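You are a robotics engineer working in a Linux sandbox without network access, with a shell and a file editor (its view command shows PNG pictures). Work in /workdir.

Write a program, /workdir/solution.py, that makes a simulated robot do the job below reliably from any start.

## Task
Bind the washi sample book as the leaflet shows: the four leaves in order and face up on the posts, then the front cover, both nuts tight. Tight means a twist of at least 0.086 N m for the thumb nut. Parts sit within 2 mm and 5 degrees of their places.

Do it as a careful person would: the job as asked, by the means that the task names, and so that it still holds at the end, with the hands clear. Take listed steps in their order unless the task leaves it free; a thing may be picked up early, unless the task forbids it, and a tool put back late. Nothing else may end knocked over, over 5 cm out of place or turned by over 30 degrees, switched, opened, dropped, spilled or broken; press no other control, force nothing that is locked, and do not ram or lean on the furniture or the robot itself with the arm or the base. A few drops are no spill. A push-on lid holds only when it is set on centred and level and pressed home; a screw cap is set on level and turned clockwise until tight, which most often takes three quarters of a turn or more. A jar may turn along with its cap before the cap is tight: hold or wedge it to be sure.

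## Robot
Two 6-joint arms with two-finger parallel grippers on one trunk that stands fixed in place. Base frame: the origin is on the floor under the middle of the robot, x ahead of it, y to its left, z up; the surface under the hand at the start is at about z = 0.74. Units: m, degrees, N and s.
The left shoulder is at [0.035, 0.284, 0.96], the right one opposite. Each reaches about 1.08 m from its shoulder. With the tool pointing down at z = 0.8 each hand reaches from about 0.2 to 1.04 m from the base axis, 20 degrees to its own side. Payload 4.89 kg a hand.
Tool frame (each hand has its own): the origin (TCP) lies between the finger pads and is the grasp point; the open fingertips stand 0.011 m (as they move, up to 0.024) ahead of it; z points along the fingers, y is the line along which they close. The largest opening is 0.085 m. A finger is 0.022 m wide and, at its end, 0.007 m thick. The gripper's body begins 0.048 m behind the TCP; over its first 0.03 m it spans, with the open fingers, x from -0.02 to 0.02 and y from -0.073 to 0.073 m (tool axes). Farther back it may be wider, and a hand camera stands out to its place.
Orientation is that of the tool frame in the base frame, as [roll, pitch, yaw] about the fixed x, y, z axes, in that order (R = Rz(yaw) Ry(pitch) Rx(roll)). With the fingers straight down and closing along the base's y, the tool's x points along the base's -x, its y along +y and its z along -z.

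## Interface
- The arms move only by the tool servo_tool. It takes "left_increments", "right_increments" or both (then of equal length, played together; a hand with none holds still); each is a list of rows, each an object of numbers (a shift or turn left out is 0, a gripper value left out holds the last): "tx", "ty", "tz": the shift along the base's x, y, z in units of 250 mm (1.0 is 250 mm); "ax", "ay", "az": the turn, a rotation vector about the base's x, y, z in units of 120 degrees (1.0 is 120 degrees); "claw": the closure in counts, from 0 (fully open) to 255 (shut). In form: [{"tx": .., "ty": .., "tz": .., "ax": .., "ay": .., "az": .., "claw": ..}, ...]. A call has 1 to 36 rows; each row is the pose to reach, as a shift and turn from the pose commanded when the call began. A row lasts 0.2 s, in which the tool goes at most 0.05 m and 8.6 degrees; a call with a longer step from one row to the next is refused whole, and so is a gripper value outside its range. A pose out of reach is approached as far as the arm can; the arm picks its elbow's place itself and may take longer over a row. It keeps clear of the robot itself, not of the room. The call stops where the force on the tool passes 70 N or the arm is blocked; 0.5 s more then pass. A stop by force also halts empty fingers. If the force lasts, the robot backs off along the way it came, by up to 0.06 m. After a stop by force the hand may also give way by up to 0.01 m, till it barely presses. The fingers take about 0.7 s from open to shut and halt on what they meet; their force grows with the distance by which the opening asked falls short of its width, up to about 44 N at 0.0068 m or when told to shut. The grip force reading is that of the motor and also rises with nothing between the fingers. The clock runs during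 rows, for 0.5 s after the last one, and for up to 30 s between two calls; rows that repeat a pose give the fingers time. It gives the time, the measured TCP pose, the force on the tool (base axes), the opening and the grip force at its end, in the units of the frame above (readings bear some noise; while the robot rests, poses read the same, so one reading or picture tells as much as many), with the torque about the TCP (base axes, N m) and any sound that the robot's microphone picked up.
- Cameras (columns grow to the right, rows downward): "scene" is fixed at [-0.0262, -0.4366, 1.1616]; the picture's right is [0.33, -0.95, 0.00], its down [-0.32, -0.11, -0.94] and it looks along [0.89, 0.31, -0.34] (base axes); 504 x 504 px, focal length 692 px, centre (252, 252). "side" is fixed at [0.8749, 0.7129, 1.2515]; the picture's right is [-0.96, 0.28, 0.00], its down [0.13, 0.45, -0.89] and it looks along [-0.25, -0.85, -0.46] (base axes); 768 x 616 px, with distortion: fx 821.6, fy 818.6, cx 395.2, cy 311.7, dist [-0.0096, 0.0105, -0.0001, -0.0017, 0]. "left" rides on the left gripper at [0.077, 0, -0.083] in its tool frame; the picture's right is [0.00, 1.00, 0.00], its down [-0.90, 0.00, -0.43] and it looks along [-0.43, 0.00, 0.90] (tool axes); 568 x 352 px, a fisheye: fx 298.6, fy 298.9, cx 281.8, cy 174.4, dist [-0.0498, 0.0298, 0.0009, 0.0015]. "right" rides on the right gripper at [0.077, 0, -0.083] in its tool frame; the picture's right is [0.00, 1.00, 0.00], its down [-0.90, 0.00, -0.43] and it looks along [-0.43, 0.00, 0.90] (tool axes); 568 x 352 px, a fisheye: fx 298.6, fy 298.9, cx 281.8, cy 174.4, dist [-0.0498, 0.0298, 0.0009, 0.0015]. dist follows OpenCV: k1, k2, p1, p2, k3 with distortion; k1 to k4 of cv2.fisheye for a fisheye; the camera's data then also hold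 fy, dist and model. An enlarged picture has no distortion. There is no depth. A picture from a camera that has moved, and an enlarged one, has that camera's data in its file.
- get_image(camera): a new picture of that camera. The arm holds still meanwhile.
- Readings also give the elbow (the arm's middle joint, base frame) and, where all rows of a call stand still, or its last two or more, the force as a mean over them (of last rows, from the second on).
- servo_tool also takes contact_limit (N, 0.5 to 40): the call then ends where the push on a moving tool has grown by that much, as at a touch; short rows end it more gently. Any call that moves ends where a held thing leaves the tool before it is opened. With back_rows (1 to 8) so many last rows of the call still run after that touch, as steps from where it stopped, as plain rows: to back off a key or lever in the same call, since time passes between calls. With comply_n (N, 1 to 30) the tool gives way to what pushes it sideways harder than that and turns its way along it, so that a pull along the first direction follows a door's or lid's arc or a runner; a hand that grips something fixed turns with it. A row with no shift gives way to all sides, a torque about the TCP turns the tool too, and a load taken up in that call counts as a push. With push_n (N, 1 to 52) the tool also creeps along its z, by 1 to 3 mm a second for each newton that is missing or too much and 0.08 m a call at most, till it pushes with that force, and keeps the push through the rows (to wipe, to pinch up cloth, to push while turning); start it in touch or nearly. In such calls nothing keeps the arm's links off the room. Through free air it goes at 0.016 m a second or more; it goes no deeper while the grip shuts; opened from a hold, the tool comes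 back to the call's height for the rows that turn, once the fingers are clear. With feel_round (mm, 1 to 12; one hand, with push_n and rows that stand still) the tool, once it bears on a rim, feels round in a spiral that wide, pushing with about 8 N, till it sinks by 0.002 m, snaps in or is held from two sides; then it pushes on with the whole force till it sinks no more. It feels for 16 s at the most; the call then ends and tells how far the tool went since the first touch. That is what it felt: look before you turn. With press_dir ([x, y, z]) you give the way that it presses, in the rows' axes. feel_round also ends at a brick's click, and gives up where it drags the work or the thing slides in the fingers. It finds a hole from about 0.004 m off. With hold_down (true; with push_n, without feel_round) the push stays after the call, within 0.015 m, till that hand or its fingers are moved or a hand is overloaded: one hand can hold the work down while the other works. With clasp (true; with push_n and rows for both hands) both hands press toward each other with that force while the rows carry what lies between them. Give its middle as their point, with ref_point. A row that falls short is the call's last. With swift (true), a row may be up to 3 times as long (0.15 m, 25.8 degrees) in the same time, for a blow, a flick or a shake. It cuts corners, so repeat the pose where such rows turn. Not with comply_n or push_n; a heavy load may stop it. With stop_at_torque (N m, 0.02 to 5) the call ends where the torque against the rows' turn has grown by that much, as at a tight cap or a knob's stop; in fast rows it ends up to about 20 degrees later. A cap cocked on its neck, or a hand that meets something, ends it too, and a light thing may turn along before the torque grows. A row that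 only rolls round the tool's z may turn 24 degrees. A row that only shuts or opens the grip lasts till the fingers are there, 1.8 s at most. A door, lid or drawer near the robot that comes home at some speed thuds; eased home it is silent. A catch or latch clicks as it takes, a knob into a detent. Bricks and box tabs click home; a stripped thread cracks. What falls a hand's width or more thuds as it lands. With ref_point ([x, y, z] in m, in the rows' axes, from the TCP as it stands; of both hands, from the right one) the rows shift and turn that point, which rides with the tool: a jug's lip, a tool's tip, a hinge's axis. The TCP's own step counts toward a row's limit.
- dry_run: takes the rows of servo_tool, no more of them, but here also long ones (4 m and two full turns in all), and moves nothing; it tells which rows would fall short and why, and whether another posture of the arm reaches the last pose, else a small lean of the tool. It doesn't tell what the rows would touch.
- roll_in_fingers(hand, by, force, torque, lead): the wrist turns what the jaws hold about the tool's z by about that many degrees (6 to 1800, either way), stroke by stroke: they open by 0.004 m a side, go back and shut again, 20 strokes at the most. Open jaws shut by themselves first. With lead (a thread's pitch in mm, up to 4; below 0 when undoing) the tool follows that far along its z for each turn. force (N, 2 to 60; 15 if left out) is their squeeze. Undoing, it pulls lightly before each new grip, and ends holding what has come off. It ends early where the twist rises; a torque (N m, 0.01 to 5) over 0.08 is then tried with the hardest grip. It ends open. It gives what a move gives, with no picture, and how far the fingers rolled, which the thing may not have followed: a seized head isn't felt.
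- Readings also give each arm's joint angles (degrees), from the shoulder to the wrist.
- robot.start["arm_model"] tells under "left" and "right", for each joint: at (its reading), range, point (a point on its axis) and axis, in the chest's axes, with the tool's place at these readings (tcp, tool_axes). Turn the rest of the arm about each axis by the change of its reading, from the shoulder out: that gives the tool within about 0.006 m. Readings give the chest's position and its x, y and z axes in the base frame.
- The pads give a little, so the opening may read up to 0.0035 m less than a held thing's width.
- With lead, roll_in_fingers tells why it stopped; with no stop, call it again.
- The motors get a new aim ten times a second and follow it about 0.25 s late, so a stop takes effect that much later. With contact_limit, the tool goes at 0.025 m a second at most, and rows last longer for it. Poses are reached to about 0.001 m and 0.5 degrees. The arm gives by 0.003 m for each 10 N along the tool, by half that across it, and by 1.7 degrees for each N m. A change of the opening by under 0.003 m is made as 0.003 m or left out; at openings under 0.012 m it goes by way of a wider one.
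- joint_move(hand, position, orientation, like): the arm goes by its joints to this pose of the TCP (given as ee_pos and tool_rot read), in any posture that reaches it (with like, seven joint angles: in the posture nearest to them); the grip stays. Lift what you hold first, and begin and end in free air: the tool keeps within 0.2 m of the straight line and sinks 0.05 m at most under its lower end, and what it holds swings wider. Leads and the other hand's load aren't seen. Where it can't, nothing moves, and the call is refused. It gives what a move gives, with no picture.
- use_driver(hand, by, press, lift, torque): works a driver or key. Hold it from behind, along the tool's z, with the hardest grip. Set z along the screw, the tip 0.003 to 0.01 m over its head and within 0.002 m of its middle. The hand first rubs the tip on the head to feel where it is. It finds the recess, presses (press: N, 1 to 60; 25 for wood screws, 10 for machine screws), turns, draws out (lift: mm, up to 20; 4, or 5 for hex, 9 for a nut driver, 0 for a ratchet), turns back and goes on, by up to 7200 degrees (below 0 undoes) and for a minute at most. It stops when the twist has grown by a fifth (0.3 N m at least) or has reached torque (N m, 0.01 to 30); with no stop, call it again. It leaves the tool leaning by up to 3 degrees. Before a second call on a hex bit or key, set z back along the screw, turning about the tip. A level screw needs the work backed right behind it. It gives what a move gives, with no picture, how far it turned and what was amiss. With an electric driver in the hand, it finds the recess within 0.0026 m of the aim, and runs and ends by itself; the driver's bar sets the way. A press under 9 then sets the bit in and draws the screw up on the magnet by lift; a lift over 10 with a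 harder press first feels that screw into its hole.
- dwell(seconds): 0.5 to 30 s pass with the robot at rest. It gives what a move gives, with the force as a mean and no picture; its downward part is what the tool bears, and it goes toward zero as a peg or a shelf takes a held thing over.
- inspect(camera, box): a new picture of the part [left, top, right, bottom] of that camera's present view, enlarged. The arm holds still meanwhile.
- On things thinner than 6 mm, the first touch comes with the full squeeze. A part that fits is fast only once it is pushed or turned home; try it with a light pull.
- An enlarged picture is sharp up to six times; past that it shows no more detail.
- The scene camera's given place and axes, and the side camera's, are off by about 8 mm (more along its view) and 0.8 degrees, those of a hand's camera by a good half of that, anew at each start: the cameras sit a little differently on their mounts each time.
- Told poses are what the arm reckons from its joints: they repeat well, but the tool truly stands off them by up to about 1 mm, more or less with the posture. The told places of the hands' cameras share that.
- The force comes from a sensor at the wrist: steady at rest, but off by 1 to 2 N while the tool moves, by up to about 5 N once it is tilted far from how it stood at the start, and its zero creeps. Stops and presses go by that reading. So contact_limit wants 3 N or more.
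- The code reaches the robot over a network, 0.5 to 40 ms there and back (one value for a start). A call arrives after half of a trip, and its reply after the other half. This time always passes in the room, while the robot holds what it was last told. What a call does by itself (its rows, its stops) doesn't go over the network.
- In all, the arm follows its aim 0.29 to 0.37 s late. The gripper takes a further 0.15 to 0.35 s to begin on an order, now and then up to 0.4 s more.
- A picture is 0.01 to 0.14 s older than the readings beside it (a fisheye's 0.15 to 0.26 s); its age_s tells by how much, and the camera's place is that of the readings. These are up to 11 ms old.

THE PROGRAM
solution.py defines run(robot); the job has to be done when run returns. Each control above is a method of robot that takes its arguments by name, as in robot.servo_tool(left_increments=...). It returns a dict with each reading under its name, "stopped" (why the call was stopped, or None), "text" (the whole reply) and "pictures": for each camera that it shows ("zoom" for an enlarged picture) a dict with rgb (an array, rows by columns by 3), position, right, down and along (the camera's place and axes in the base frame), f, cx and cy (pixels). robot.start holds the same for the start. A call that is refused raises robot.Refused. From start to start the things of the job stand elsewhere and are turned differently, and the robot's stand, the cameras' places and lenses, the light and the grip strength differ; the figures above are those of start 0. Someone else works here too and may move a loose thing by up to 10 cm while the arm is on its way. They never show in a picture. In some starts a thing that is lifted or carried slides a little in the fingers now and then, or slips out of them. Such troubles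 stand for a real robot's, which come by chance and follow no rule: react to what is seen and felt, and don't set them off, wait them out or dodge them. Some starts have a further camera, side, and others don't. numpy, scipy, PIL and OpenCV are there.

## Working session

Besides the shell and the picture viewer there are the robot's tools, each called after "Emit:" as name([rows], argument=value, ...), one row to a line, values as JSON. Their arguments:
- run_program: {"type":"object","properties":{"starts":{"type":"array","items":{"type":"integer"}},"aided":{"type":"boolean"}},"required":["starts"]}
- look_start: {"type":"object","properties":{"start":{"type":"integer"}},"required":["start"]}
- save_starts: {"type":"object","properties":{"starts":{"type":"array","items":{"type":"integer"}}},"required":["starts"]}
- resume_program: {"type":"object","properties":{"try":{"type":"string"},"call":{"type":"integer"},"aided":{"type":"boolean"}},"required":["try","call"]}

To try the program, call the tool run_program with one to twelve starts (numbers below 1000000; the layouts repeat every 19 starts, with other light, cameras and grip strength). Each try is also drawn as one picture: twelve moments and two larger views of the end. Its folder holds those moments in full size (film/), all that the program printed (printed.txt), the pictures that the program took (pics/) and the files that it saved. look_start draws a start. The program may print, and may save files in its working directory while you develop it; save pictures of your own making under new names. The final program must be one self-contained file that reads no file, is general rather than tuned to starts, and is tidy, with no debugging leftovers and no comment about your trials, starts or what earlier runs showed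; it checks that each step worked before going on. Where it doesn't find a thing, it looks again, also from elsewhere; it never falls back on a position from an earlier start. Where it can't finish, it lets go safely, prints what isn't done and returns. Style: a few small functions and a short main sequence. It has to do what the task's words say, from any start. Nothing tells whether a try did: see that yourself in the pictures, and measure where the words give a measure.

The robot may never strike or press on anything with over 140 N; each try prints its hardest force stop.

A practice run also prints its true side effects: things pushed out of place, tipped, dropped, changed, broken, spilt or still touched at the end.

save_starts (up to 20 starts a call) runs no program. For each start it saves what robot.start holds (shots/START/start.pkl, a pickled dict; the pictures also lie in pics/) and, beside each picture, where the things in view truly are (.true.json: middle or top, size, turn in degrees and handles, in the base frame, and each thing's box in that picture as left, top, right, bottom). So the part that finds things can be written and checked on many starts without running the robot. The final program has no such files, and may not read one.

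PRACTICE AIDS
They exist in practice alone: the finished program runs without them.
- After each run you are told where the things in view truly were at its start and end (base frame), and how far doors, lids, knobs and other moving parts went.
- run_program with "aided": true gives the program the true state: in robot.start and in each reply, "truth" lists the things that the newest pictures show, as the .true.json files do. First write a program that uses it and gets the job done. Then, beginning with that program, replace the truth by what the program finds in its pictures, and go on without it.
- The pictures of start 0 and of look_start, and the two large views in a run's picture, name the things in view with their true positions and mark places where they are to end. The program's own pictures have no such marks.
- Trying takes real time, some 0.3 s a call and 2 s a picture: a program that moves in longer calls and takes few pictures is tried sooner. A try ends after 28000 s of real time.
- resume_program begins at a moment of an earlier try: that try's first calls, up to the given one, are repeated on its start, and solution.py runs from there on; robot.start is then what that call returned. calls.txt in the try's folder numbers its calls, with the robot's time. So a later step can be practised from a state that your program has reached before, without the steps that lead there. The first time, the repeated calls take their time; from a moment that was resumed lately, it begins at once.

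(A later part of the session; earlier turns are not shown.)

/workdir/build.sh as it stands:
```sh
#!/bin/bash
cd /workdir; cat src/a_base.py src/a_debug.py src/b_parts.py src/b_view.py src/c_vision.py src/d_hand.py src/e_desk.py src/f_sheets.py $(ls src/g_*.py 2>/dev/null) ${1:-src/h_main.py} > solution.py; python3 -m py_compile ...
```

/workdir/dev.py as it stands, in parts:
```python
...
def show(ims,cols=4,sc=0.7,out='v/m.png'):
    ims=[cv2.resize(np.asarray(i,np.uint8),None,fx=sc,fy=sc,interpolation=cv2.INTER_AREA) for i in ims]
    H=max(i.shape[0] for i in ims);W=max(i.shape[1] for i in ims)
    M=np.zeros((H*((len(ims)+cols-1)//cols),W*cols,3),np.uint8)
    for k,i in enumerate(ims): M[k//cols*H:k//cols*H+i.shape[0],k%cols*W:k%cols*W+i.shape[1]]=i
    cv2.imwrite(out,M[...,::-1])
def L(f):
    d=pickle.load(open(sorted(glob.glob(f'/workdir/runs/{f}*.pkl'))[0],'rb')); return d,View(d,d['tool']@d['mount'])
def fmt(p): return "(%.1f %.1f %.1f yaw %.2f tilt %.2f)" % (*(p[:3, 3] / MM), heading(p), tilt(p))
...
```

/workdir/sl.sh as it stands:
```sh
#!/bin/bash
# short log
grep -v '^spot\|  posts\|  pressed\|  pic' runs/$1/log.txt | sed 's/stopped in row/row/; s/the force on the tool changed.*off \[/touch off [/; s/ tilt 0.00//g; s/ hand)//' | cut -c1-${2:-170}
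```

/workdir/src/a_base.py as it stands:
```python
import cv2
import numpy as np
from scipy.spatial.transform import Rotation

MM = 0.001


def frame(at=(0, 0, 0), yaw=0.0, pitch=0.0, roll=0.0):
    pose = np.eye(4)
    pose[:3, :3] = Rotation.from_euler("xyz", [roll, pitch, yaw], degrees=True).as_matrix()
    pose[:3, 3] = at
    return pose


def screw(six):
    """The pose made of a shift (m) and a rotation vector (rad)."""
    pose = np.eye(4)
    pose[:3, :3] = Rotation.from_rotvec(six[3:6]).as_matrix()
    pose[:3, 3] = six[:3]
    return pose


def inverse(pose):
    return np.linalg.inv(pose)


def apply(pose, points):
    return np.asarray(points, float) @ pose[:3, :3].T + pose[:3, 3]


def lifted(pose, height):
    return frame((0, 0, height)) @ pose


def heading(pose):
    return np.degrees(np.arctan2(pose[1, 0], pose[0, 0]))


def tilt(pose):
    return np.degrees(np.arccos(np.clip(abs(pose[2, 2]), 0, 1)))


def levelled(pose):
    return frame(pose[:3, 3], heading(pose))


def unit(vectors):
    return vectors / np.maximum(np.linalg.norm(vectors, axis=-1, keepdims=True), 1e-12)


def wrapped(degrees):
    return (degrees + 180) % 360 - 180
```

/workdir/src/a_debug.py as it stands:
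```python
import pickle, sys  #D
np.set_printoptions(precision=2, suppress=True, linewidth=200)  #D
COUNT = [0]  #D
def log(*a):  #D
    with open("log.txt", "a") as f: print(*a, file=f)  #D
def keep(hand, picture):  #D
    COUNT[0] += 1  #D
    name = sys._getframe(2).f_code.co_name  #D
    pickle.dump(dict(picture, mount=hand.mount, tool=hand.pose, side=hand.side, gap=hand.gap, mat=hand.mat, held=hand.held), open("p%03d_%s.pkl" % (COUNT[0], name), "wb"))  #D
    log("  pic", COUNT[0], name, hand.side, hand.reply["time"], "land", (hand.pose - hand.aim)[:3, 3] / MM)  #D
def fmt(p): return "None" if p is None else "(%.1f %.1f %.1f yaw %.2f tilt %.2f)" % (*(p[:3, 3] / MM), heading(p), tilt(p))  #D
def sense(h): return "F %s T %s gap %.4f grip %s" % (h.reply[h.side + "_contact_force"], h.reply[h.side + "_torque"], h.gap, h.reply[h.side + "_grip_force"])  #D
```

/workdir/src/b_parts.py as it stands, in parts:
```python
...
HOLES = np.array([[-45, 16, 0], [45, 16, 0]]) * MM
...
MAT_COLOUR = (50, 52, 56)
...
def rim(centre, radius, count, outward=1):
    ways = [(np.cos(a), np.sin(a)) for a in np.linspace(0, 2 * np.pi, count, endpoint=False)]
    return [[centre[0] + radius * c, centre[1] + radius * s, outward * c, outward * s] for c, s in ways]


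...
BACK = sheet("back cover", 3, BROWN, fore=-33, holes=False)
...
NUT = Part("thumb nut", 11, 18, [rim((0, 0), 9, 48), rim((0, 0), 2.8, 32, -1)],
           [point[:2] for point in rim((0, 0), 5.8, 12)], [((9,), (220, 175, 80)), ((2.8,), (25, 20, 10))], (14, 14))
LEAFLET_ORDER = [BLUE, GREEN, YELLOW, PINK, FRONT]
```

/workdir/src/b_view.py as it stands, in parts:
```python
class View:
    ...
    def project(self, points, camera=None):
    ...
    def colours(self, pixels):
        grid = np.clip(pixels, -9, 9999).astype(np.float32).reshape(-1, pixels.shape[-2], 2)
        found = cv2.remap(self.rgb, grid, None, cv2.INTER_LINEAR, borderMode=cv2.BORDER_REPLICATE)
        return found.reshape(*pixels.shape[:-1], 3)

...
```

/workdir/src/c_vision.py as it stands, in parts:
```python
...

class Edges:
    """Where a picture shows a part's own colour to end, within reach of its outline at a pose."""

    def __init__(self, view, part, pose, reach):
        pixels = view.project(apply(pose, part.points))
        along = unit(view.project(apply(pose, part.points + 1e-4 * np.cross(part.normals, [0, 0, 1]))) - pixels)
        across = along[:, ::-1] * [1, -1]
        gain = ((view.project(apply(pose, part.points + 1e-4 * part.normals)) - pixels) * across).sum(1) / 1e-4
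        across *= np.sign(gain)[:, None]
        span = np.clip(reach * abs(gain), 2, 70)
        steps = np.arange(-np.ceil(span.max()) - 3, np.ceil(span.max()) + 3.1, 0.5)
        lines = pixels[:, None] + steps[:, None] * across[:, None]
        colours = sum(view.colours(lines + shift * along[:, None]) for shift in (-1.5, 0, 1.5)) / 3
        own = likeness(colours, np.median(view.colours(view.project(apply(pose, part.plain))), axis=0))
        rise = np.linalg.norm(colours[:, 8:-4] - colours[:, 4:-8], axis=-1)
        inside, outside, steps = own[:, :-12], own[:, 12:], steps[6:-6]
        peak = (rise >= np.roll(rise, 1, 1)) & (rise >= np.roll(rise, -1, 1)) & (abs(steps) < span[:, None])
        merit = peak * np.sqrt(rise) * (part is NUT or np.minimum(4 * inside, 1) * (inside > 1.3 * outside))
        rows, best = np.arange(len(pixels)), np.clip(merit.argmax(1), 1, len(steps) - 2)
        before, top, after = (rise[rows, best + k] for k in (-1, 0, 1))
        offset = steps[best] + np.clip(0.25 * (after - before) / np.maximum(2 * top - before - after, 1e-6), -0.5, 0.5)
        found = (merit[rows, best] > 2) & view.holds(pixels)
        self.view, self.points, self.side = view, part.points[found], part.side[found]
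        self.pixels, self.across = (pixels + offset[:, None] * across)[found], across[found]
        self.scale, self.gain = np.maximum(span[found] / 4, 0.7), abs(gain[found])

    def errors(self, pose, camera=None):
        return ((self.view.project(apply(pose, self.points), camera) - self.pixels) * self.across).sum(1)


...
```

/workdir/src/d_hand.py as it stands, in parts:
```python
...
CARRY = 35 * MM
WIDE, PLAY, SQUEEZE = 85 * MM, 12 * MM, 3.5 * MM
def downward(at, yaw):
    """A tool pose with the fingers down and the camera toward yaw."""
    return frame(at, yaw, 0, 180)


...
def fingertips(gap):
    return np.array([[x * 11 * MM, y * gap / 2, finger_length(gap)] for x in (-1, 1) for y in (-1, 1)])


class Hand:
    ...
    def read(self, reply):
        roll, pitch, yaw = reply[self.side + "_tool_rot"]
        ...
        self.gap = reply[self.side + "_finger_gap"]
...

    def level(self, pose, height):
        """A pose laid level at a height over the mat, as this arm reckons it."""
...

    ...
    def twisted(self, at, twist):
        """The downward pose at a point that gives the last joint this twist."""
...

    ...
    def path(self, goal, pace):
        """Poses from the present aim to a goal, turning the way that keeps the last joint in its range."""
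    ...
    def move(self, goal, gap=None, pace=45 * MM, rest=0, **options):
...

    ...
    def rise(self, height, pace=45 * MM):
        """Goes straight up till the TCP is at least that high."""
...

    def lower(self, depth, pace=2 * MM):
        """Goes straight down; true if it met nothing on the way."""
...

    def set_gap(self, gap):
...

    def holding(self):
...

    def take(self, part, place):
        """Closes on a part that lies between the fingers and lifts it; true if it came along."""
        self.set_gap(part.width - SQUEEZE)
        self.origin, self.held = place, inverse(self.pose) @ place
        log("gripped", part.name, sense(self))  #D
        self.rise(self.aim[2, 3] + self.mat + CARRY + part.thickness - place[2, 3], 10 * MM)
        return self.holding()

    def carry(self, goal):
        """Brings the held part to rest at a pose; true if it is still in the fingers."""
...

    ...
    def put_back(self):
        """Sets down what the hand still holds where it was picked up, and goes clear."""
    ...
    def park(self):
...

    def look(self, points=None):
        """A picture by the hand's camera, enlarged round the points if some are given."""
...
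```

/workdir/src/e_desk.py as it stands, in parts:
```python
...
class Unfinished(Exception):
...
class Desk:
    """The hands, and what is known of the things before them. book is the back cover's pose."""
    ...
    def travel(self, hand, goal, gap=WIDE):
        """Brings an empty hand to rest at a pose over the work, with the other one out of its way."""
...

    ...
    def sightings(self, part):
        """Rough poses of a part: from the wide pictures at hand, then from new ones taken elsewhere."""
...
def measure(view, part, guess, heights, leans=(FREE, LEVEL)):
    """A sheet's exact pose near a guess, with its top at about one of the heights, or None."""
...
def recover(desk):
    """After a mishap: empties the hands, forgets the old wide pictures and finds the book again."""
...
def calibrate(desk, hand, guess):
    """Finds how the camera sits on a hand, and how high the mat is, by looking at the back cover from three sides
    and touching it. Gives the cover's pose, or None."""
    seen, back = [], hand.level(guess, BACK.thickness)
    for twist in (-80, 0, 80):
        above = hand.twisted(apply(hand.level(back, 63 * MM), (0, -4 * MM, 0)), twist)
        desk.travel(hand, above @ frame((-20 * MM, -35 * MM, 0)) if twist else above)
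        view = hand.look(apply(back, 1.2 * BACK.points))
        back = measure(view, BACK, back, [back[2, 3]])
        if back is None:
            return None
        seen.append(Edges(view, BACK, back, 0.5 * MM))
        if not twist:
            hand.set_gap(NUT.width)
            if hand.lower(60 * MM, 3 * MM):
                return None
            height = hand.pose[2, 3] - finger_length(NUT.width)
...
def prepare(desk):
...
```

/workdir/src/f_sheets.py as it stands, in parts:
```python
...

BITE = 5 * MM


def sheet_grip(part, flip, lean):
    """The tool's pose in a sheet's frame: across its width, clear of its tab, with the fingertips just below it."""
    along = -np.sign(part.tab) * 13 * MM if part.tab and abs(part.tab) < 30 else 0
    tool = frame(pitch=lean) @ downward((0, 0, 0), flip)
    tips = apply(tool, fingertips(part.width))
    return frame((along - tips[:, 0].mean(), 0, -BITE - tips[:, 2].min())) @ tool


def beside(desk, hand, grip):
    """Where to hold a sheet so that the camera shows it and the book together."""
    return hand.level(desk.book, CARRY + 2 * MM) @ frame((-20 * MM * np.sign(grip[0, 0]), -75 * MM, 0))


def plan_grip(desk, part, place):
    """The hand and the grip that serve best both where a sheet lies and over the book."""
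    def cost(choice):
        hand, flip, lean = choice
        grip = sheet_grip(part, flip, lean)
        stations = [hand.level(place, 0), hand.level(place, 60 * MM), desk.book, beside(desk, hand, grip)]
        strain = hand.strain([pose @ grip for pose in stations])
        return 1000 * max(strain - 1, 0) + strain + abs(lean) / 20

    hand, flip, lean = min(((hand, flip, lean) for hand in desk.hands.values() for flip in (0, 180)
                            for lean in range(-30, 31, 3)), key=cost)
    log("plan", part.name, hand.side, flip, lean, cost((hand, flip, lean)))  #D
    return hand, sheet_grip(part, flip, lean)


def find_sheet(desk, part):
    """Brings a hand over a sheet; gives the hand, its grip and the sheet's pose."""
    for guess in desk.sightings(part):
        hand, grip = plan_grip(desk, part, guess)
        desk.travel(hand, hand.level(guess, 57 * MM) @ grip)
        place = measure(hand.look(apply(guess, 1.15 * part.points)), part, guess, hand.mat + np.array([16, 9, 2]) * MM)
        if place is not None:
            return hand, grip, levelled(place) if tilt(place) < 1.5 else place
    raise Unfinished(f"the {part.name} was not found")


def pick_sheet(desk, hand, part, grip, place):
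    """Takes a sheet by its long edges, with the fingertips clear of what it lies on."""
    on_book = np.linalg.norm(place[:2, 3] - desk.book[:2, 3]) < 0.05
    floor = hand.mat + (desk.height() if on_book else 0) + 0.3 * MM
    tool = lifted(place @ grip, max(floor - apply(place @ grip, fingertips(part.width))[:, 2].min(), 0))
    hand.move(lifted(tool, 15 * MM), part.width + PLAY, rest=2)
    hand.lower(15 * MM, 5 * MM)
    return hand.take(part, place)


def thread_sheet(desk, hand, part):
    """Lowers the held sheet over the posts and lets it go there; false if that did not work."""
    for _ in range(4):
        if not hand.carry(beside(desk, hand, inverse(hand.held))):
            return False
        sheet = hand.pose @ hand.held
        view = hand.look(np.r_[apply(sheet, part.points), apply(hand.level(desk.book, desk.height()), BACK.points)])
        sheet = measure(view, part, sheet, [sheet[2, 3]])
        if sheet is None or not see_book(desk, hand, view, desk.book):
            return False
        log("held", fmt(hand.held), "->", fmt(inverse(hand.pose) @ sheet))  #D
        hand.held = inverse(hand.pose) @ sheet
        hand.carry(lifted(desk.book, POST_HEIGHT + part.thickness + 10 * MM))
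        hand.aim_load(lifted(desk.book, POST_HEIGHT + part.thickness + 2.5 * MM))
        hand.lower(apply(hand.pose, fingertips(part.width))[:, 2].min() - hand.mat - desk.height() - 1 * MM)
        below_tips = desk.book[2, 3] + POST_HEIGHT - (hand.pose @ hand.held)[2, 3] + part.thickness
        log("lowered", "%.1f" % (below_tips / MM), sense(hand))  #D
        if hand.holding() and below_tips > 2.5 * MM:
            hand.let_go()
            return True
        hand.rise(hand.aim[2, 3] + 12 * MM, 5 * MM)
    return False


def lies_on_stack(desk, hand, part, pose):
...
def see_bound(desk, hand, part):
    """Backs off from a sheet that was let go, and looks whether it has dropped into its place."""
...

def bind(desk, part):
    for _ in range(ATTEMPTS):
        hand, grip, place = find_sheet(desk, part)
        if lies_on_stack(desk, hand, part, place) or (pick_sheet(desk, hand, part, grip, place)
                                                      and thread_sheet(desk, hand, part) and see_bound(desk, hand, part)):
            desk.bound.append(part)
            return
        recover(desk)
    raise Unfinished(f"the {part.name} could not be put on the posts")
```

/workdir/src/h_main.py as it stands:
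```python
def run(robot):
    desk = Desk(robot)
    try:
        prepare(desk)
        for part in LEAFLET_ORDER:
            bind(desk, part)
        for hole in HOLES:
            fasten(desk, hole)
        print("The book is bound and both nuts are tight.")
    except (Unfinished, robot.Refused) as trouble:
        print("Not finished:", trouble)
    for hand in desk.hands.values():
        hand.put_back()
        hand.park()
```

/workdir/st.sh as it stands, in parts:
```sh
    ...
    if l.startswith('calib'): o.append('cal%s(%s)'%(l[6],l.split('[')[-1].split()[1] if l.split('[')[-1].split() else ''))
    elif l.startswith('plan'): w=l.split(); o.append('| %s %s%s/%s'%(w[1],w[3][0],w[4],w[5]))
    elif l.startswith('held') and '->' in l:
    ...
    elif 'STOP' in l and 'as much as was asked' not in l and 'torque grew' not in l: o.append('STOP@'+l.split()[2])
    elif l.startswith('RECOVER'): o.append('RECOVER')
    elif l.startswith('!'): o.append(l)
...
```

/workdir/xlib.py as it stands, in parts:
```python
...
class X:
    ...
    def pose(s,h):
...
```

```bash
cd /workdir && cp -r src /workdir/src_017 && python3 - <<'E'
import re
p='src/c_vision.py'; s=open(p).read()
s=s.replace('''class Edges:
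''','''def cluttered(view, points):
    """At which points a picture shows something else than the bare mat."""
    change = np.log(view.colours(view.project(points)) + 15) - np.log(np.add(MAT_COLOUR, 15))
    shade = change.mean(-1)
    return (np.linalg.norm(change - shade[..., None], axis=-1) > 0.25) | (shade > 0.9)


class Edges:
''')
open(p,'w').write(s)

p='src/e_desk.py'; s=open(p).read()
s=s.replace("back = measure(view, BACK, back, [back[2, 3]])","back = measure(view, BACK, back, back[2, 3] + np.array([0, -12, 12]) * MM)")
open(p,'w').write(s)

p='src/d_hand.py'; s=open(p).read()
s=s.replace('''        """Closes on a part that lies between the fingers and lifts it; true if it came along."""
        self.set_gap(part.width - SQUEEZE)
        self.origin, self.held = place, inverse(self.pose) @ place
        log("gripped", part.name, sense(self))  #D
        self.rise(self.aim[2, 3] + self.mat + CARRY + part.thickness - place[2, 3], 10 * MM)
        return self.holding()
''','''        """Closes on a part that lies between the fingers and lifts it; false if they did not close on it."""
        self.set_gap(part.width - SQUEEZE)
        log("gripped", part.name, sense(self))  #D
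        if abs(self.gap - part.width) > 1.5 * MM:
            self.set_gap(part.width + PLAY)
            return False
        self.origin, self.held = place, inverse(self.pose) @ place
        self.rise(self.aim[2, 3] + self.mat + CARRY + part.thickness - place[2, 3], 10 * MM)
        return True
''')
open(p,'w').write(s)

p='src/f_sheets.py'; s=open(p).read()
a=s.index('BITE = '); b=s.index('def thread_sheet')
s=s[:a]+'''BITE = 5 * MM
DRAG = 30 * MM


def grid(xs, ys):
    return np.array([(x, y, 0) for x in xs for y in ys]) * MM


def sheet_grip(part, flip, lean, along):
    """The tool's pose in a sheet's frame: across its width, with the fingertips just below it."""
    tool = downward((0, 0, 0), flip) @ frame(pitch=lean)
    tips = apply(tool, fingertips(part.width))
    return frame((along * MM - tips[:, 0].mean(), 0, -BITE - tips[:, 2].min())) @ tool


def beside(desk, hand, grip):
    """Where to hold a sheet so that the camera shows it and the book together."""
    return hand.level(desk.book, CARRY + 2 * MM) @ frame((-20 * MM * np.sign(grip[0, 0]), -75 * MM, 0))


def obstruction(desk, hand, view, place, along):
    """0 where the fingers have room to go down on both sides of a sheet, and more the less room they have."""
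    footprint = apply(place, grid(range(along - 12, along + 13, 4), [-36, -33, -30, -27, 27, 30, 33, 36]))
    to_posts = np.linalg.norm(footprint[:, None, :2] - apply(desk.book, HOLES)[:, :2], axis=-1)
    shallow = footprint[:, 2].min() < hand.mat + BITE + 1 * MM
    return 0.1 * shallow + cluttered(view, footprint).mean() + (to_posts.min() < 6 * MM)


def plan_grip(desk, part, place, hands, view=None):
    """The hand and the grip that serve best both where a sheet lies and over the book.
    Where the fingers cannot go down past the sheet, the tool leans: their corners still bite its edges."""
    def cost(hand, flip, lean, along):
        grip = sheet_grip(part, flip, lean, along)
        stations = [hand.level(place, 0), hand.level(place, 60 * MM), desk.book, beside(desk, hand, grip)]
        strain = hand.strain([pose @ grip for pose in stations])
        upright = crowding[along] > 0.03 and abs(lean) < 18
        return (1000 * max(strain - 1, 0) + strain + abs(lean) / (20 if lean < 0 else 40) + abs(along) / 100
                + 5 * crowding[along] + 3 * upright)

    spots = [along for along in range(-39, 40, 13) if part.tab is None or abs(along - part.tab) > 29]
    crowding = {along: obstruction(desk, hands[0], view, place, along) if view else 0 for along in spots}
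    choices = [(hand, flip, lean, along) for hand in hands for flip in (0, 180) for lean in range(-30, 31, 6) for along in spots]
    hand, *grip = min(choices, key=lambda choice: cost(*choice))
    log("plan" if view else "preplan", part.name, hand.side, *grip, "%.2f" % cost(hand, *grip), np.array(list(crowding.values())))  #D
    return hand, sheet_grip(part, *grip)


def find_sheet(desk, part):
    """Brings a hand over a sheet; gives the hand, its picture and the sheet's pose."""
    for guess in desk.sightings(part):
        hand, grip = plan_grip(desk, part, guess, list(desk.hands.values()))
        desk.travel(hand, hand.level(guess, 57 * MM) @ grip)
        view = hand.look(apply(guess, 1.4 * part.points))
        place = measure(view, part, guess, hand.mat + np.array([16, 9, 2]) * MM)
        if place is not None:
            return hand, view, levelled(place) if tilt(place) < 1.5 else place
    raise Unfinished(f"the {part.name} was not found")


def pick_sheet(desk, hand, part, view, place):
    """Takes a sheet by its long edges; false if it lies so that the fingers do not get it."""
    if abs(place[2, 1]) > np.sin(np.radians(10)):
        return False
    tool = place @ plan_grip(desk, part, place, [hand], view)[1]
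    depth = max(hand.mat + 26 * MM - apply(tool, fingertips(part.width))[:, 2].min(), 15 * MM)
    hand.move(lifted(tool, depth), part.width + 7 * MM, rest=2)
    hand.lower(depth, 3 * MM)
    return hand.take(part, place)


def drag_sheet(desk, hand, view, place):
    """Puts the fingertips on the middle of a sheet and draws it downhill and toward bare mat."""
    def cost(way):
        room = grid(range(-80, 81, 8), range(-42, 43, 6)) + way
        room = room[np.any(abs(room[:, :2]) > [72 * MM, 27 * MM], axis=1)]
        return cluttered(view, apply(place, room)).sum() / 300 + place[2, :3] @ way / DRAG

    way = place[:3, :3] @ min(np.array(rim((0, 0), DRAG, 12))[:, :3] * [1, 1, 0], key=cost) * [1, 1, 0]
    log("DRAG", way / MM)  #D
    desk.travel(hand, hand.twisted(place[:3, 3] + [0, 0, 45 * MM], 0), NUT.width)
    hand.lower(45 * MM, 3 * MM)
    hand.move(frame(way) @ hand.aim, pace=2 * MM, push_n=4)
    log("dragged", fmt(hand.pose), sense(hand))  #D
    hand.aim = hand.pose


'''+s[b:]
a=s.index('def bind(')
s=s[:a]+'''def bind(desk, part):
    for _ in range(ATTEMPTS):
        hand, view, place = find_sheet(desk, part)
        if lies_on_stack(desk, hand, part, place):
            break
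        if not pick_sheet(desk, hand, part, view, place):
            drag_sheet(desk, hand, view, place)
        elif thread_sheet(desk, hand, part) and see_bound(desk, hand, part):
            break
        recover(desk)
    else:
        raise Unfinished(f"the {part.name} could not be put on the posts")
    desk.bound.append(part)
'''
open(p,'w').write(s)
E
cat > slippy.py <<'E'
class Slippy:
    """Practice only: opens the fingers at a random moment of a carry."""
    def __init__(self, robot, chance, names, span=70):
        self.robot, self.chance, self.names, self.span = robot, chance, names, span
        self.rng = np.random.default_rng(int(abs(robot.start["left_ee_pos"][0]) * 1e4) + SEED)
        self.left, self.claw = None, {}
    def __getattr__(self, name): return getattr(self.robot, name)
    def servo_tool(self, **kw):
        key = next(k for k in kw if k.endswith("_increments")); rows = kw[key]
        stack, f = [], sys._getframe()
        while f: stack.append(f.f_code.co_name); f = f.f_back
        if "claw" in rows[0]:
            self.claw[key] = rows[0]["claw"]; self.left = None
            if "take" in stack and any(n in stack for n in self.names) and self.rng.random() < self.chance: self.left = int(self.rng.integers(6, self.span))
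        elif self.left is not None and "put_back" not in stack:
            if self.left < len(rows) and "contact_limit" not in kw:
                k = self.left; self.left = None
                rows = [dict(r) for r in rows[:k + 3]]; rows[k]["claw"] = max(self.claw[key] - 40, 0)
                self.robot.servo_tool(**{key: rows})
                reply = dict(self.robot.servo_tool(**{key: [dict(claw=self.claw[key])] * 3}))
                reply["stopped"] = "DROP the held thing left the tool"
                return reply
            self.left = max(self.left - len(rows), 0) if "contact_limit" not in kw else None
        return self.robot.servo_tool(**kw)
E
cat > e2.py <<'E'
SEED=0
exec(open('/workdir/slippy.py').read())
ATTEMPTS=12
def run(robot):
    desk = Desk(Slippy(robot,0.6,['pick_sheet'],55))
    try:
        prepare(desk)
        for part in LEAFLET_ORDER:
            bind(desk, part)
        print("done")
    except (Unfinished, robot.Refused) as trouble:
        print("Not finished:", trouble); log('! ',trouble)
    for hand in desk.hands.values():
        hand.put_back()
        hand.park()
E
python3 - <<'E'
s=open('/workdir/st.sh').read()
s=s.replace("w=l.split(); o.append('| %s %s%s/%s'%(w[1],w[3][0],w[4],w[5]))","w=l.split(); o.append('| %s %s%s/%s@%s'%(w[1],w[3][0],w[4],w[5],w[6]))")
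s=s.replace("    elif l.startswith('RECOVER'): o.append('RECOVER')","    elif l.startswith('RECOVER'): o.append('R')\n    elif l.startswith('DRAG'): o.append('DRAG')\n    elif l.startswith('gripped') and abs(float(l.split()[-3])-(0.058 if 0 else 0.05))>0.0015: o.append('MISS')")
open('/workdir/st.sh','w').write(s)
E
./build.sh e2.py; cat > /tmp/a.py <<'E'
exec(open('/workdir/dev.py').read())
ims=[]
for r,k in (('017_start16',1),('017_start11',1),('017_start7',3),('017_start9',1),('017_start8',2),('017_start10',4),('017_start12',1),('017_start14',3)):
    f=sorted(glob.glob(f'runs/{r}/p*find_sheet.pkl'))[k]
    d,v=L(r+'/'+os.path.basename(f)[:4])
    change = np.log(v.rgb + 15) - np.log(np.add(MAT_COLOUR, 15)); shade = change.mean(-1)
    m=(np.linalg.norm(change - shade[..., None], axis=-1) > 0.25) | (shade > 0.9)
    i=d['rgb'].copy(); i[~m]=(i[~m]*0.5+[0,90,0]); ims.append(i)
show(ims,4,0.5)
E
python3 /tmp/a.py
```

```text
973 solution.py
```

View /workdir/v/m.png

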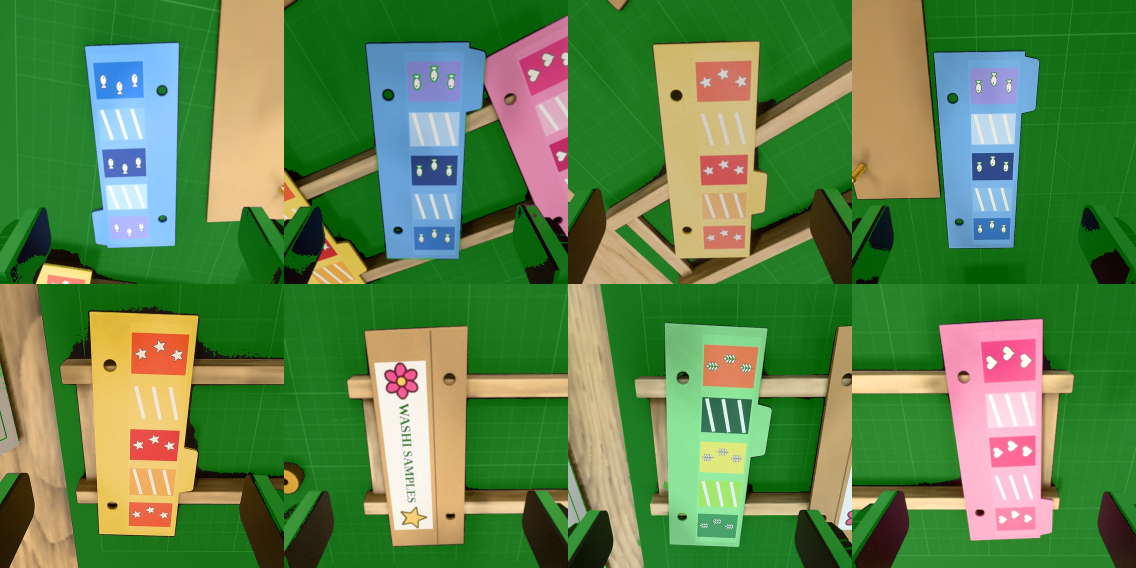

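```bash
cd /workdir && python3 - <<'E'
p='src/c_vision.py'; s=open(p).read()
s=s.replace("return (np.linalg.norm(change - shade[..., None], axis=-1) > 0.25) | (shade > 0.9)","return (np.linalg.norm(change - shade[..., None], axis=-1) > 0.25) & (shade > -0.4) | (shade > 0.9)")
open(p,'w').write(s)
E
./build.sh e2.py
```

```text
973 solution.py
```

Emit:
run_program(starts=[7,9,11,13,16,2])

```text
start 7: the program ran to its end; ended at 494 s after 216 calls; force stops 0; side effects: none; picture: runs/023_start7/film.png
truly, at the start (base frame, m): back cover middle [0.711, 0.125, 0.758], turned 145.0 degrees; blue sample leaf middle [0.849, 0.232, 0.763], turned -133.0 degrees; green sample leaf middle [0.605, -0.132, 0.763], turned -138.0 degrees; yellow sample leaf middle [0.913, 0.169, 0.763], turned -137.0 degrees; pink sample leaf middle [0.786, 0.296, 0.763], turned -132.0 degrees; front cover middle [0.544, -0.071, 0.763], turned -133.0 degrees; thumb nut middle [0.513, 0.025, 0.753], turned -135.0 degrees; thumb nut middle [0.45, -0.028, 0.753], turned 45.0 degrees; short leaf rest middle [0.576, -0.103, 0.755], turned -135.0 degrees; sample book leaflet middle [0.829, -0.174, 0.873], turned -139.0 degrees; black work mat middle [0.672, 0.106, 0.744], turned -135.0 degrees; long leaf rest middle [0.852, 0.23, 0.755], turned -135.0 degrees
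truly, at the end (base frame, m): back cover middle [0.709, 0.123, 0.758], turned 143.0 degrees; blue sample leaf middle [0.71, 0.122, 0.752], turned 143.0 degrees; green sample leaf middle [0.709, 0.122, 0.754], turned 143.0 degrees; yellow sample leaf middle [0.71, 0.122, 0.756], turned 143.0 degrees; pink sample leaf middle [0.71, 0.122, 0.758], turned 143.0 degrees; front cover middle [0.707, 0.12, 0.76], turned 144.0 degrees; thumb nut middle [0.513, 0.025, 0.753], turned -135.0 degrees; thumb nut middle [0.45, -0.028, 0.753], turned 45.0 degrees; short leaf rest middle [0.576, -0.103, 0.755], turned -135.0 degrees
done

start 9: the program ran to its end; ended at 335 s after 140 calls; force stops 0; side effects: none; picture: runs/023_start9/film.png
truly, at the start (base frame, m): back cover middle [0.639, -0.011, 0.758], turned -134.0 degrees; blue sample leaf middle [0.803, 0.129, 0.763], turned -132.0 degrees; green sample leaf middle [0.565, -0.239, 0.763], turned -137.0 degrees; yellow sample leaf middle [0.868, 0.067, 0.763], turned -136.0 degrees; pink sample leaf middle [0.738, 0.192, 0.763], turned -131.0 degrees; front cover middle [0.503, -0.179, 0.763], turned -132.0 degrees; thumb nut middle [0.47, -0.084, 0.753], turned -134.0 degrees; thumb nut middle [0.425, -0.131, 0.753], turned -134.0 degrees; short leaf rest middle [0.536, -0.211, 0.755], turned -134.0 degrees; black work mat middle [0.628, 0.0, 0.744], turned -134.0 degrees; sample book leaflet middle [0.9, -0.188, 0.873], turned -129.0 degrees; long leaf rest middle [0.806, 0.127, 0.755], turned -134.0 degrees
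truly, at the end (base frame, m): back cover middle [0.639, -0.012, 0.758], turned -134.0 degrees; blue sample leaf middle [0.64, -0.012, 0.752], turned -134.0 degrees; green sample leaf middle [0.64, -0.011, 0.754], turned -134.0 degrees; yellow sample leaf middle [0.639, -0.013, 0.756], turned -134.0 degrees; pink sample leaf middle [0.639, -0.011, 0.758], turned -134.0 degrees; front cover middle [0.642, -0.014, 0.76], turned -134.0 degrees; thumb nut middle [0.47, -0.084, 0.753], turned -134.0 degrees; thumb nut middle [0.425, -0.131, 0.753], turned -134.0 degrees; short leaf rest middle [0.536, -0.211, 0.755], turned -134.0 degrees
done

start 11: the program ran to its end; ended at 262 s after 117 calls; force stops 0; side effects: none; picture: runs/023_start11/film.png
truly, at the start (base frame, m): back cover middle [0.649, -0.058, 0.758], turned 138.0 degrees; blue sample leaf middle [0.786, 0.037, 0.763], turned -134.0 degrees; green sample leaf middle [0.537, -0.324, 0.763], turned -139.0 degrees; yellow sample leaf middle [0.849, -0.028, 0.763], turned -138.0 degrees; pink sample leaf middle [0.723, 0.101, 0.763], turned -133.0 degrees; front cover middle [0.477, -0.263, 0.763], turned -134.0 degrees; thumb nut middle [0.447, -0.167, 0.753], turned -136.0 degrees; thumb nut middle [0.422, -0.202, 0.753], turned 35.0 degrees; short leaf rest middle [0.509, -0.295, 0.755], turned -136.0 degrees; black work mat middle [0.607, -0.088, 0.744], turned -136.0 degrees; long leaf rest middle [0.789, 0.034, 0.755], turned -136.0 degrees; sample book leaflet middle [0.903, -0.264, 0.873], turned -144.0 degrees
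truly, at the end (base frame, m): back cover middle [0.649, -0.058, 0.758], turned 138.0 degrees; blue sample leaf middle [0.65, -0.059, 0.752], turned 138.0 degrees; green sample leaf middle [0.649, -0.059, 0.754], turned 138.0 degrees; yellow sample leaf middle [0.65, -0.058, 0.756], turned 138.0 degrees; pink sample leaf middle [0.65, -0.059, 0.758], turned 138.0 degrees; front cover middle [0.646, -0.061, 0.76], turned 137.0 degrees; thumb nut middle [0.447, -0.167, 0.753], turned -136.0 degrees; thumb nut middle [0.422, -0.202, 0.753], turned 35.0 degrees; short leaf rest middle [0.509, -0.295, 0.755], turned -136.0 degrees
done

start 13: the program ran to its end; ended at 327 s after 145 calls; force stops 0; side effects: none; picture: runs/023_start13/film.png
truly, at the start (base frame, m): back cover middle [0.64, -0.053, 0.758], turned 165.0 degrees; blue sample leaf middle [0.813, 0.068, 0.763], turned -132.0 degrees; green sample leaf middle [0.574, -0.299, 0.763], turned -137.0 degrees; yellow sample leaf middle [0.878, 0.006, 0.763], turned -136.0 degrees; pink sample leaf middle [0.748, 0.131, 0.763], turned -131.0 degrees; front cover middle [0.512, -0.239, 0.763], turned -132.0 degrees; thumb nut middle [0.479, -0.12, 0.753], turned 4.0 degrees; thumb nut middle [0.434, -0.191, 0.753], turned -134.0 degrees; sample book leaflet middle [0.83, -0.315, 0.873], turned -140.0 degrees; short leaf rest middle [0.545, -0.271, 0.755], turned -134.0 degrees; black work mat middle [0.637, -0.061, 0.744], turned -134.0 degrees; long leaf rest middle [0.816, 0.065, 0.755], turned -134.0 degrees
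truly, at the end (base frame, m): back cover middle [0.64, -0.053, 0.758], turned 165.0 degrees; blue sample leaf middle [0.64, -0.054, 0.752], turned 165.0 degrees; green sample leaf middle [0.641, -0.054, 0.754], turned 165.0 degrees; yellow sample leaf middle [0.64, -0.053, 0.756], turned 165.0 degrees; pink sample leaf middle [0.64, -0.053, 0.758], turned 165.0 degrees; front cover middle [0.64, -0.057, 0.76], turned 165.0 degrees; thumb nut middle [0.479, -0.12, 0.753], turned 4.0 degrees; thumb nut middle [0.434, -0.191, 0.753], turned -134.0 degrees; short leaf rest middle [0.545, -0.271, 0.755], turned -134.0 degrees
done

start 16: the program ran to its end; ended at 360 s after 145 calls; force stops 0; side effects: none; picture: runs/023_start16/film.png
truly, at the start (base frame, m): back cover middle [0.665, -0.064, 0.758], turned 57.0 degrees; blue sample leaf middle [0.814, 0.056, 0.763], turned -133.0 degrees; green sample leaf middle [0.57, -0.308, 0.763], turned -138.0 degrees; yellow sample leaf middle [0.878, -0.008, 0.763], turned -137.0 degrees; pink sample leaf middle [0.75, 0.119, 0.763], turned -132.0 degrees; front cover middle [0.509, -0.248, 0.763], turned -133.0 degrees; thumb nut middle [0.477, -0.152, 0.753], turned -135.0 degrees; thumb nut middle [0.442, -0.166, 0.753], turned -90.0 degrees; long leaf rest middle [0.817, 0.053, 0.755], turned -135.0 degrees; black work mat middle [0.636, -0.071, 0.744], turned -135.0 degrees; short leaf rest middle [0.541, -0.279, 0.755], turned -135.0 degrees; sample book leaflet middle [0.912, -0.257, 0.873], turned -144.0 degrees
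truly, at the end (base frame, m): back cover middle [0.665, -0.064, 0.758], turned 57.0 degrees; blue sample leaf middle [0.664, -0.063, 0.752], turned 58.0 degrees; green sample leaf middle [0.667, -0.063, 0.762], turned 60.0 degrees; yellow sample leaf middle [0.878, -0.008, 0.763], turned -137.0 degrees; pink sample leaf middle [0.75, 0.119, 0.763], turned -132.0 degrees; front cover middle [0.509, -0.248, 0.763], turned -133.0 degrees; thumb nut middle [0.477, -0.152, 0.753], turned -135.0 degrees; thumb nut middle [0.442, -0.166, 0.753], turned -90.0 degrees; short leaf rest middle [0.541, -0.279, 0.755], turned -135.0 degrees
Not finished: the green leaf was not found

start 2: the program ran to its end; ended at 1164 s after 490 calls; force stops 0; side effects: none; picture: runs/023_start2/film.png
truly, at the start (base frame, m): back cover middle [0.646, 0.006, 0.758], turned -7.0 degrees; blue sample leaf middle [0.814, 0.126, 0.763], turned -133.0 degrees; green sample leaf middle [0.57, -0.238, 0.763], turned -138.0 degrees; yellow sample leaf middle [0.878, 0.063, 0.763], turned -137.0 degrees; pink sample leaf middle [0.75, 0.19, 0.763], turned -132.0 degrees; front cover middle [0.509, -0.177, 0.763], turned -133.0 degrees; thumb nut middle [0.478, -0.065, 0.753], turned 26.0 degrees; thumb nut middle [0.448, -0.105, 0.753], turned 162.0 degrees; long leaf rest middle [0.817, 0.124, 0.755], turned -135.0 degrees; short leaf rest middle [0.541, -0.209, 0.755], turned -135.0 degrees; black work mat middle [0.636, 0.0, 0.744], turned -135.0 degrees; sample book leaflet middle [0.841, -0.241, 0.873], turned -138.0 degrees
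truly, at the end (base frame, m): back cover middle [0.646, 0.006, 0.758], turned -7.0 degrees; blue sample leaf middle [0.646, 0.007, 0.752], turned -6.0 degrees; green sample leaf middle [0.646, 0.007, 0.754], turned -7.0 degrees; yellow sample leaf middle [0.646, 0.007, 0.756], turned -7.0 degrees; pink sample leaf middle [0.646, 0.007, 0.758], turned -7.0 degrees; front cover middle [0.646, 0.01, 0.76], turned -8.0 degrees; thumb nut middle [0.478, -0.065, 0.753], turned 26.0 degrees; thumb nut middle [0.448, -0.105, 0.753], turned 162.0 degrees; short leaf rest middle [0.541, -0.209, 0.755], turned -135.0 degrees
done
```

```bash
cd /workdir; ./st.sh 023_start{7,9,11,13,16,2}
```

```text
== 023_start7
call(0.17) calr(0.2) | blue l0/0@0 low13.9 | green l0/18@-13 SLIP@117.0 R | green l0/18@-13 low14.4 | yellow l180/18@13 low9.7 | pink l0/18@-13 SLIP@245.6 low8.3 R | front l0/18@0 SLIP@346.6 R | front l0/0@0 SLIP@381.0 R | front l0/0@0 SLIP@408.1 R | front l0/18@-39 MISS DRAG R | front l0/18@-39 low9.2
== 023_start9
call(0.19) calr(0.17) | blue l180/0@0 low15.4 | green r0/18@-13 SLIP@122.9 R | green l0/18@-13 low14.4 | yellow l180/18@13 low10.3 | pink l0/18@0 SLIP@223.9 low6.9 R | front r0/18@0 low8.7
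== 023_start11
call(0.19) calr(0.12) | blue l0/0@0 low0.3 low13.5 | green r0/18@-13 slide(-0,1,2deg) low12.3 | yellow r180/18@13 low10.8 | pink l0/18@-13 low8.5 | front r0/18@0 low6.9
== 023_start13
call(0.28) calr(0.16) | blue l0/0@0 SLIP@81.3 R | blue l0/18@-39 low14.9 | green r0/18@-13 low11.3 | yellow r180/18@13 SLIP@194.5 R | yellow r180/0@13 low9.5 | pink l0/18@0 low8.6 | front r0/18@0 low6.7
== 023_start16
call(0.17) calr(0.46) | blue l180/0@0 low14.4 | green r180/18@-13 SLIP@128.5 R | green r180/18@-13 low0.8 SLIP@198.9 low11.8 R !  the green leaf was not found
== 023_start2
call(0.18) calr(0.1) | blue l180/0@0 SLIP@84.6 R | blue r180/18@0 SLIP@118.8 low15.2 R SHORT@165.9 | blue r180/18@0 SLIP@245.6 R SHORT@283.3 SHORT@338.1 | blue r180/18@0 SLIP@364.2 R | blue r180/18@0 low15.0 | green l180/18@-13 SLIP@441.5 R | green r180/18@-39 R | green r180/18@-39 SLIP@541.0 R | green r180/18@-39 R | green r180/18@-39 R | green r180/18@-39 R | green r180/18@-39 R | green r180/18@-39 SLIP@787.1 R | green r180/18@-39 SLIP@826.0 R | green r180/18@-13 low15.5 | yellow l180/18@13 low9.9 | pink l180/18@-13 slide(-0,0,-0deg) low6.4 R | pink r180/18@13 R | front l180/18@0 slide(-0,0,-0deg) low6.1
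```

```bash
cd /workdir && ./sl.sh 023_start2 150 | grep -v '  post \|  book\|measure back\|preplan\|   aim' | sed -n '1,75p'
```

```text
   STOP left 21.5 row 17 (left: touch off [-0.17 -0.08 23.7 ] F [-0.1, 0.1, 1.4] T [-0.02, -0.04, 0.02] gap 0.0180 grip 0.0
calib left [-1.54 -5.04 -0.22] [ 0.07 -0.   -0.13] (646.5 10.3 750.4 yaw -6.87 tilt 0.25) [0.09 0.18 0.3 ]
   STOP right 48.9 row 17 (right: touch off [ 0.09  0.75 24.  ] F [-0.7, -0.1, 2.7] T [0.0, -0.1, 0.01] gap 0.0180 grip 0.0
calib right [ 3.45 -0.14  4.68] [0.2  0.22 0.07] (645.8 9.8 750.7 yaw -6.85 tilt 0.06) [0.05 0.1  0.17]
  measure blue leaf (817.0 124.0 763.7 yaw -132.71 tilt 0.41) [1.   1.   1.   1.   0.75 0.75] like 0.91 True
on stack? (156.4 133.7 11.3 yaw -125.86)
plan blue leaf left 180 0 0 0.88 [0.5  0.18 0.   0.   0.11]
gripped blue leaf F [0.4, -0.2, 0.7] T [0.03, 0.04, 0.0] gap 0.0499 grip 18.1
   STOP left 84.6 DROP the held thing left the tool off [-1.06 -0.14 -0.44] F [0.1, 0.0, -0.2] T [0.02, 0.02, 0.01] gap 0.0468 grip 0.2
RECOVER
  measure blue leaf (654.5 -67.9 749.9 yaw -6.95 tilt 0.24) [1. 1. 1. 1. 1. 1.] like 0.96 True
on stack? (17.1 -76.3 -2.8 yaw -0.12)
plan blue leaf right 180 18 0 1.80 [0.1 0.1 0.1 0.1 0.1]
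   STOP right 109.5 row 14 (right: touch off [0.17 0.85 1.39] F [-1.2, 0.2, 1.0] T [-0.07, -0.2, 0.0] gap 0.0567 grip 0.4
gripped blue leaf F [-1.2, -0.8, 2.8] T [-0.02, -0.13, -0.07] gap 0.0499 grip 12.6
  measure blue leaf (657.3 -65.4 784.6 yaw -7.00 tilt 0.10) [0.9  0.89 1.   1.   1.   1.  ] like 0.84 True
held (0.0 -0.6 22.5 yaw 179.85 tilt 18.00) -> (0.1 0.1 22.5 yaw 179.83 tilt 18.13)
   STOP right 118.8 row 8 (right: the held thing left the tool; the commanded pose is now the measured one off [ 0.41  0.53 -0.27] F [-0.8, -0.1, -0.1
   STOP right 126.2 row 18 (right: touch off [-0.71  0.31  1.56] F [-1.6, 0.7, 1.5] T [-0.11, -0.27, 0.02] gap 0.0468 grip 0.2
lowered 15.2 F [-1.6, 0.7, 1.5] T [-0.11, -0.27, 0.02] gap 0.0468 grip 0.2
RECOVER
   STOP left 165.9 SHORT off [-53.85 -46.59  31.2 ] F [0.0, -0.2, -0.3] T [0.03, -0.01, -0.01] gap 0.0849 grip 0.1
  measure blue leaf (646.1 -2.1 752.9 yaw -7.38 tilt 0.21) [1. 1. 1. 1. 1. 1.] like 0.87 True
on stack? (1.7 -12.2 0.2 yaw -0.49)
plan blue leaf right 180 18 0 4.30 [1.6 0.6 0.6 0.6 0.6]
gripped blue leaf F [0.3, 1.3, 5.3] T [-0.01, -0.16, 0.01] gap 0.0499 grip 18.7
   STOP right 245.6 row 6 (right: the held thing left the tool; the commanded pose is now the measured one off [-1.37  6.49 -0.94] F [-1.0, 0.4, -0.4]
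RECOVER
   STOP left 283.3 SHORT off [-53.98 -46.95  31.7 ] F [0.3, -0.2, 0.1] T [0.03, 0.06, -0.01] gap 0.0853 grip 0.0
   STOP left 338.1 SHORT off [-39.73 -42.59  21.5 ] F [-0.1, -0.1, -0.2] T [0.0, 0.0, -0.01] gap 0.0853 grip 0.0
  measure blue leaf (653.7 -27.2 752.5 yaw -7.86 tilt 4.62) [1. 1. 1. 1. 1. 1.] like 0.81 True
on stack? (12.2 -36.2 -0.2 yaw -0.97 tilt 4.62)
plan blue leaf right 180 18 0 4.30 [0.6 0.6 0.6 0.6 0.6]
   STOP right 357.1 row 14 (right: touch off [-0.41  0.19  1.19] F [-0.5, 0.2, 1.8] T [-0.04, -0.16, -0.03] gap 0.0573 grip 0.1
gripped blue leaf F [-1.2, -0.6, 3.3] T [0.0, -0.12, -0.05] gap 0.0499 grip 19.2
   STOP right 364.2 DROP the held thing left the tool off [-0.45  4.36  0.26] F [-1.4, 1.0, 0.1] T [-0.12, -0.19, 0.02] gap 0.0471 grip 0.1
RECOVER
  measure blue leaf (654.6 -39.9 752.2 yaw -7.84 tilt 3.42) [1. 1. 1. 1. 1. 1.] like 0.79 True
on stack? (14.7 -57.0 -0.5 yaw -0.15 tilt 3.42)
plan blue leaf right 180 18 0 4.30 [0.6 0.6 0.6 0.6 0.6]
   STOP right 399.6 row 14 (right: touch off [-0.25  0.26  0.89] F [-0.9, 0.1, 1.4] T [-0.06, -0.15, -0.03] gap 0.0573 grip 0.2
gripped blue leaf F [-1.3, 0.2, 3.7] T [-0.13, -0.15, -0.01] gap 0.0499 grip 18.5
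  measure blue leaf (657.4 -58.6 784.0 yaw -7.31 tilt 0.48) [0.9  0.86 1.   1.   1.   1.  ] like 0.82 True
held (-0.1 -0.2 21.6 yaw -179.66 tilt 17.80) -> (0.0 0.1 21.9 yaw -179.70 tilt 17.99)
lowered 15.0 F [-0.9, 0.5, 0.7] T [-0.07, -0.16, 0.0] gap 0.0499 grip 18.2
  measure blue leaf (646.1 10.8 753.1 yaw -6.29) [1.   1.   1.   1.   0.92 0.58] like 0.89 True
on stack? (0.1 -0.1 0.4 yaw 0.36)
  measure green leaf (573.4 -240.4 763.6 yaw -137.75 tilt 0.27) [1.   0.92 1.   1.   0.92 0.92] like 0.86 True
on stack? (-43.0 -258.0 9.2 yaw -131.09)
plan green leaf left 180 18 -13 2.84 [0.66 0.43 0.27]
gripped green leaf F [-0.9, -0.5, 0.2] T [0.07, -0.12, 0.0] gap 0.0499 grip 19.1
   STOP left 441.5 DROP the held thing left the tool off [ -55.73 -130.94   -0.22] F [-0.4, -0.4, -0.5] T [0.09, -0.04, -0.01] gap 0.0471 grip 0.1
RECOVER
  measure blue leaf (646.6 10.9 752.7 yaw -6.25) [0.81 1.   1.   1.   0.5  0.67] like 0.89 True
  measure green leaf (580.3 -227.0 764.0 yaw -126.47 tilt 0.27) [1.   0.97 1.   1.   1.   1.  ] like 0.85 True
on stack? (-37.8 -243.8 9.3 yaw -119.71)
plan green leaf right 180 18 -39 3.69 [0.39 0.61 0.48]
gripped green leaf F [-0.3, 1.5, 7.2] T [-0.02, 0.27, -0.05] gap 0.0499 grip 18.4
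  measure green leaf (657.9 -66.6 784.9 yaw -5.38 tilt 0.60) [0.77 0.69 0.   1.   1.   0.75] like 0.76 True
  measure blue leaf (611.5 14.5 753.0 yaw 173.89) [0.45 0.73 0.   0.04 0.   0.  ] like 0.55 False
RECOVER
  measure blue leaf (646.8 10.9 752.6 yaw -6.21) [0.78 1.   1.   1.   0.58 0.67] like 0.89 True
  measure green leaf (579.6 -226.7 764.1 yaw -124.68 tilt 0.20) [1.   0.98 1.   1.   0.92 1.  ] like 0.85 True
on stack? (-38.8 -243.6 9.4 yaw -117.94)
plan green leaf right 180 18 -39 3.59 [0.38 0.55 0.43]
   STOP right 532.9 row 10 (right: touch off [-0.18  0.17  0.94] F [0.9, -0.1, 2.6] T [-0.04, 0.13, 0.0] gap 0.0567 grip 0.0
gripped green leaf F [0.3, -0.6, 6.6] T [0.0, 0.21, -0.01] gap 0.0499 grip 17.9
   STOP right 541.0 DROP the held thing left the tool off [-15.65 -77.25  -0.6 ] F [-0.3, -0.8, 1.3] T [0.05, -0.11, -0.08] gap 0.0468 grip 0.0
RECOVER
  measure blue leaf (646.7 10.8 752.7 yaw -6.14) [0.77 0.98 1.   1.   0.58 0.67] like 0.89 True
  measure green leaf (605.0 -194.3 762.2 yaw -90.78 tilt 10.39) [0.99 1.   1.   1.   1.   1.  ] like 0.83 True
on stack? (-17.4 -208.4 7.5 yaw -84.08 tilt 10.39)
plan green leaf right 180 18 -39 2.42 [0.15 0.3  0.36]
gripped green leaf F [-0.3, -0.8, 1.3] T [0.09, -0.07, -0.03] gap 0.0499 grip 18.6
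  measure green leaf (657.3 -66.5 784.6 yaw -6.60 tilt 0.69) [0.71 0.67 0.   1.   1.   0.67] like 0.73 True
```

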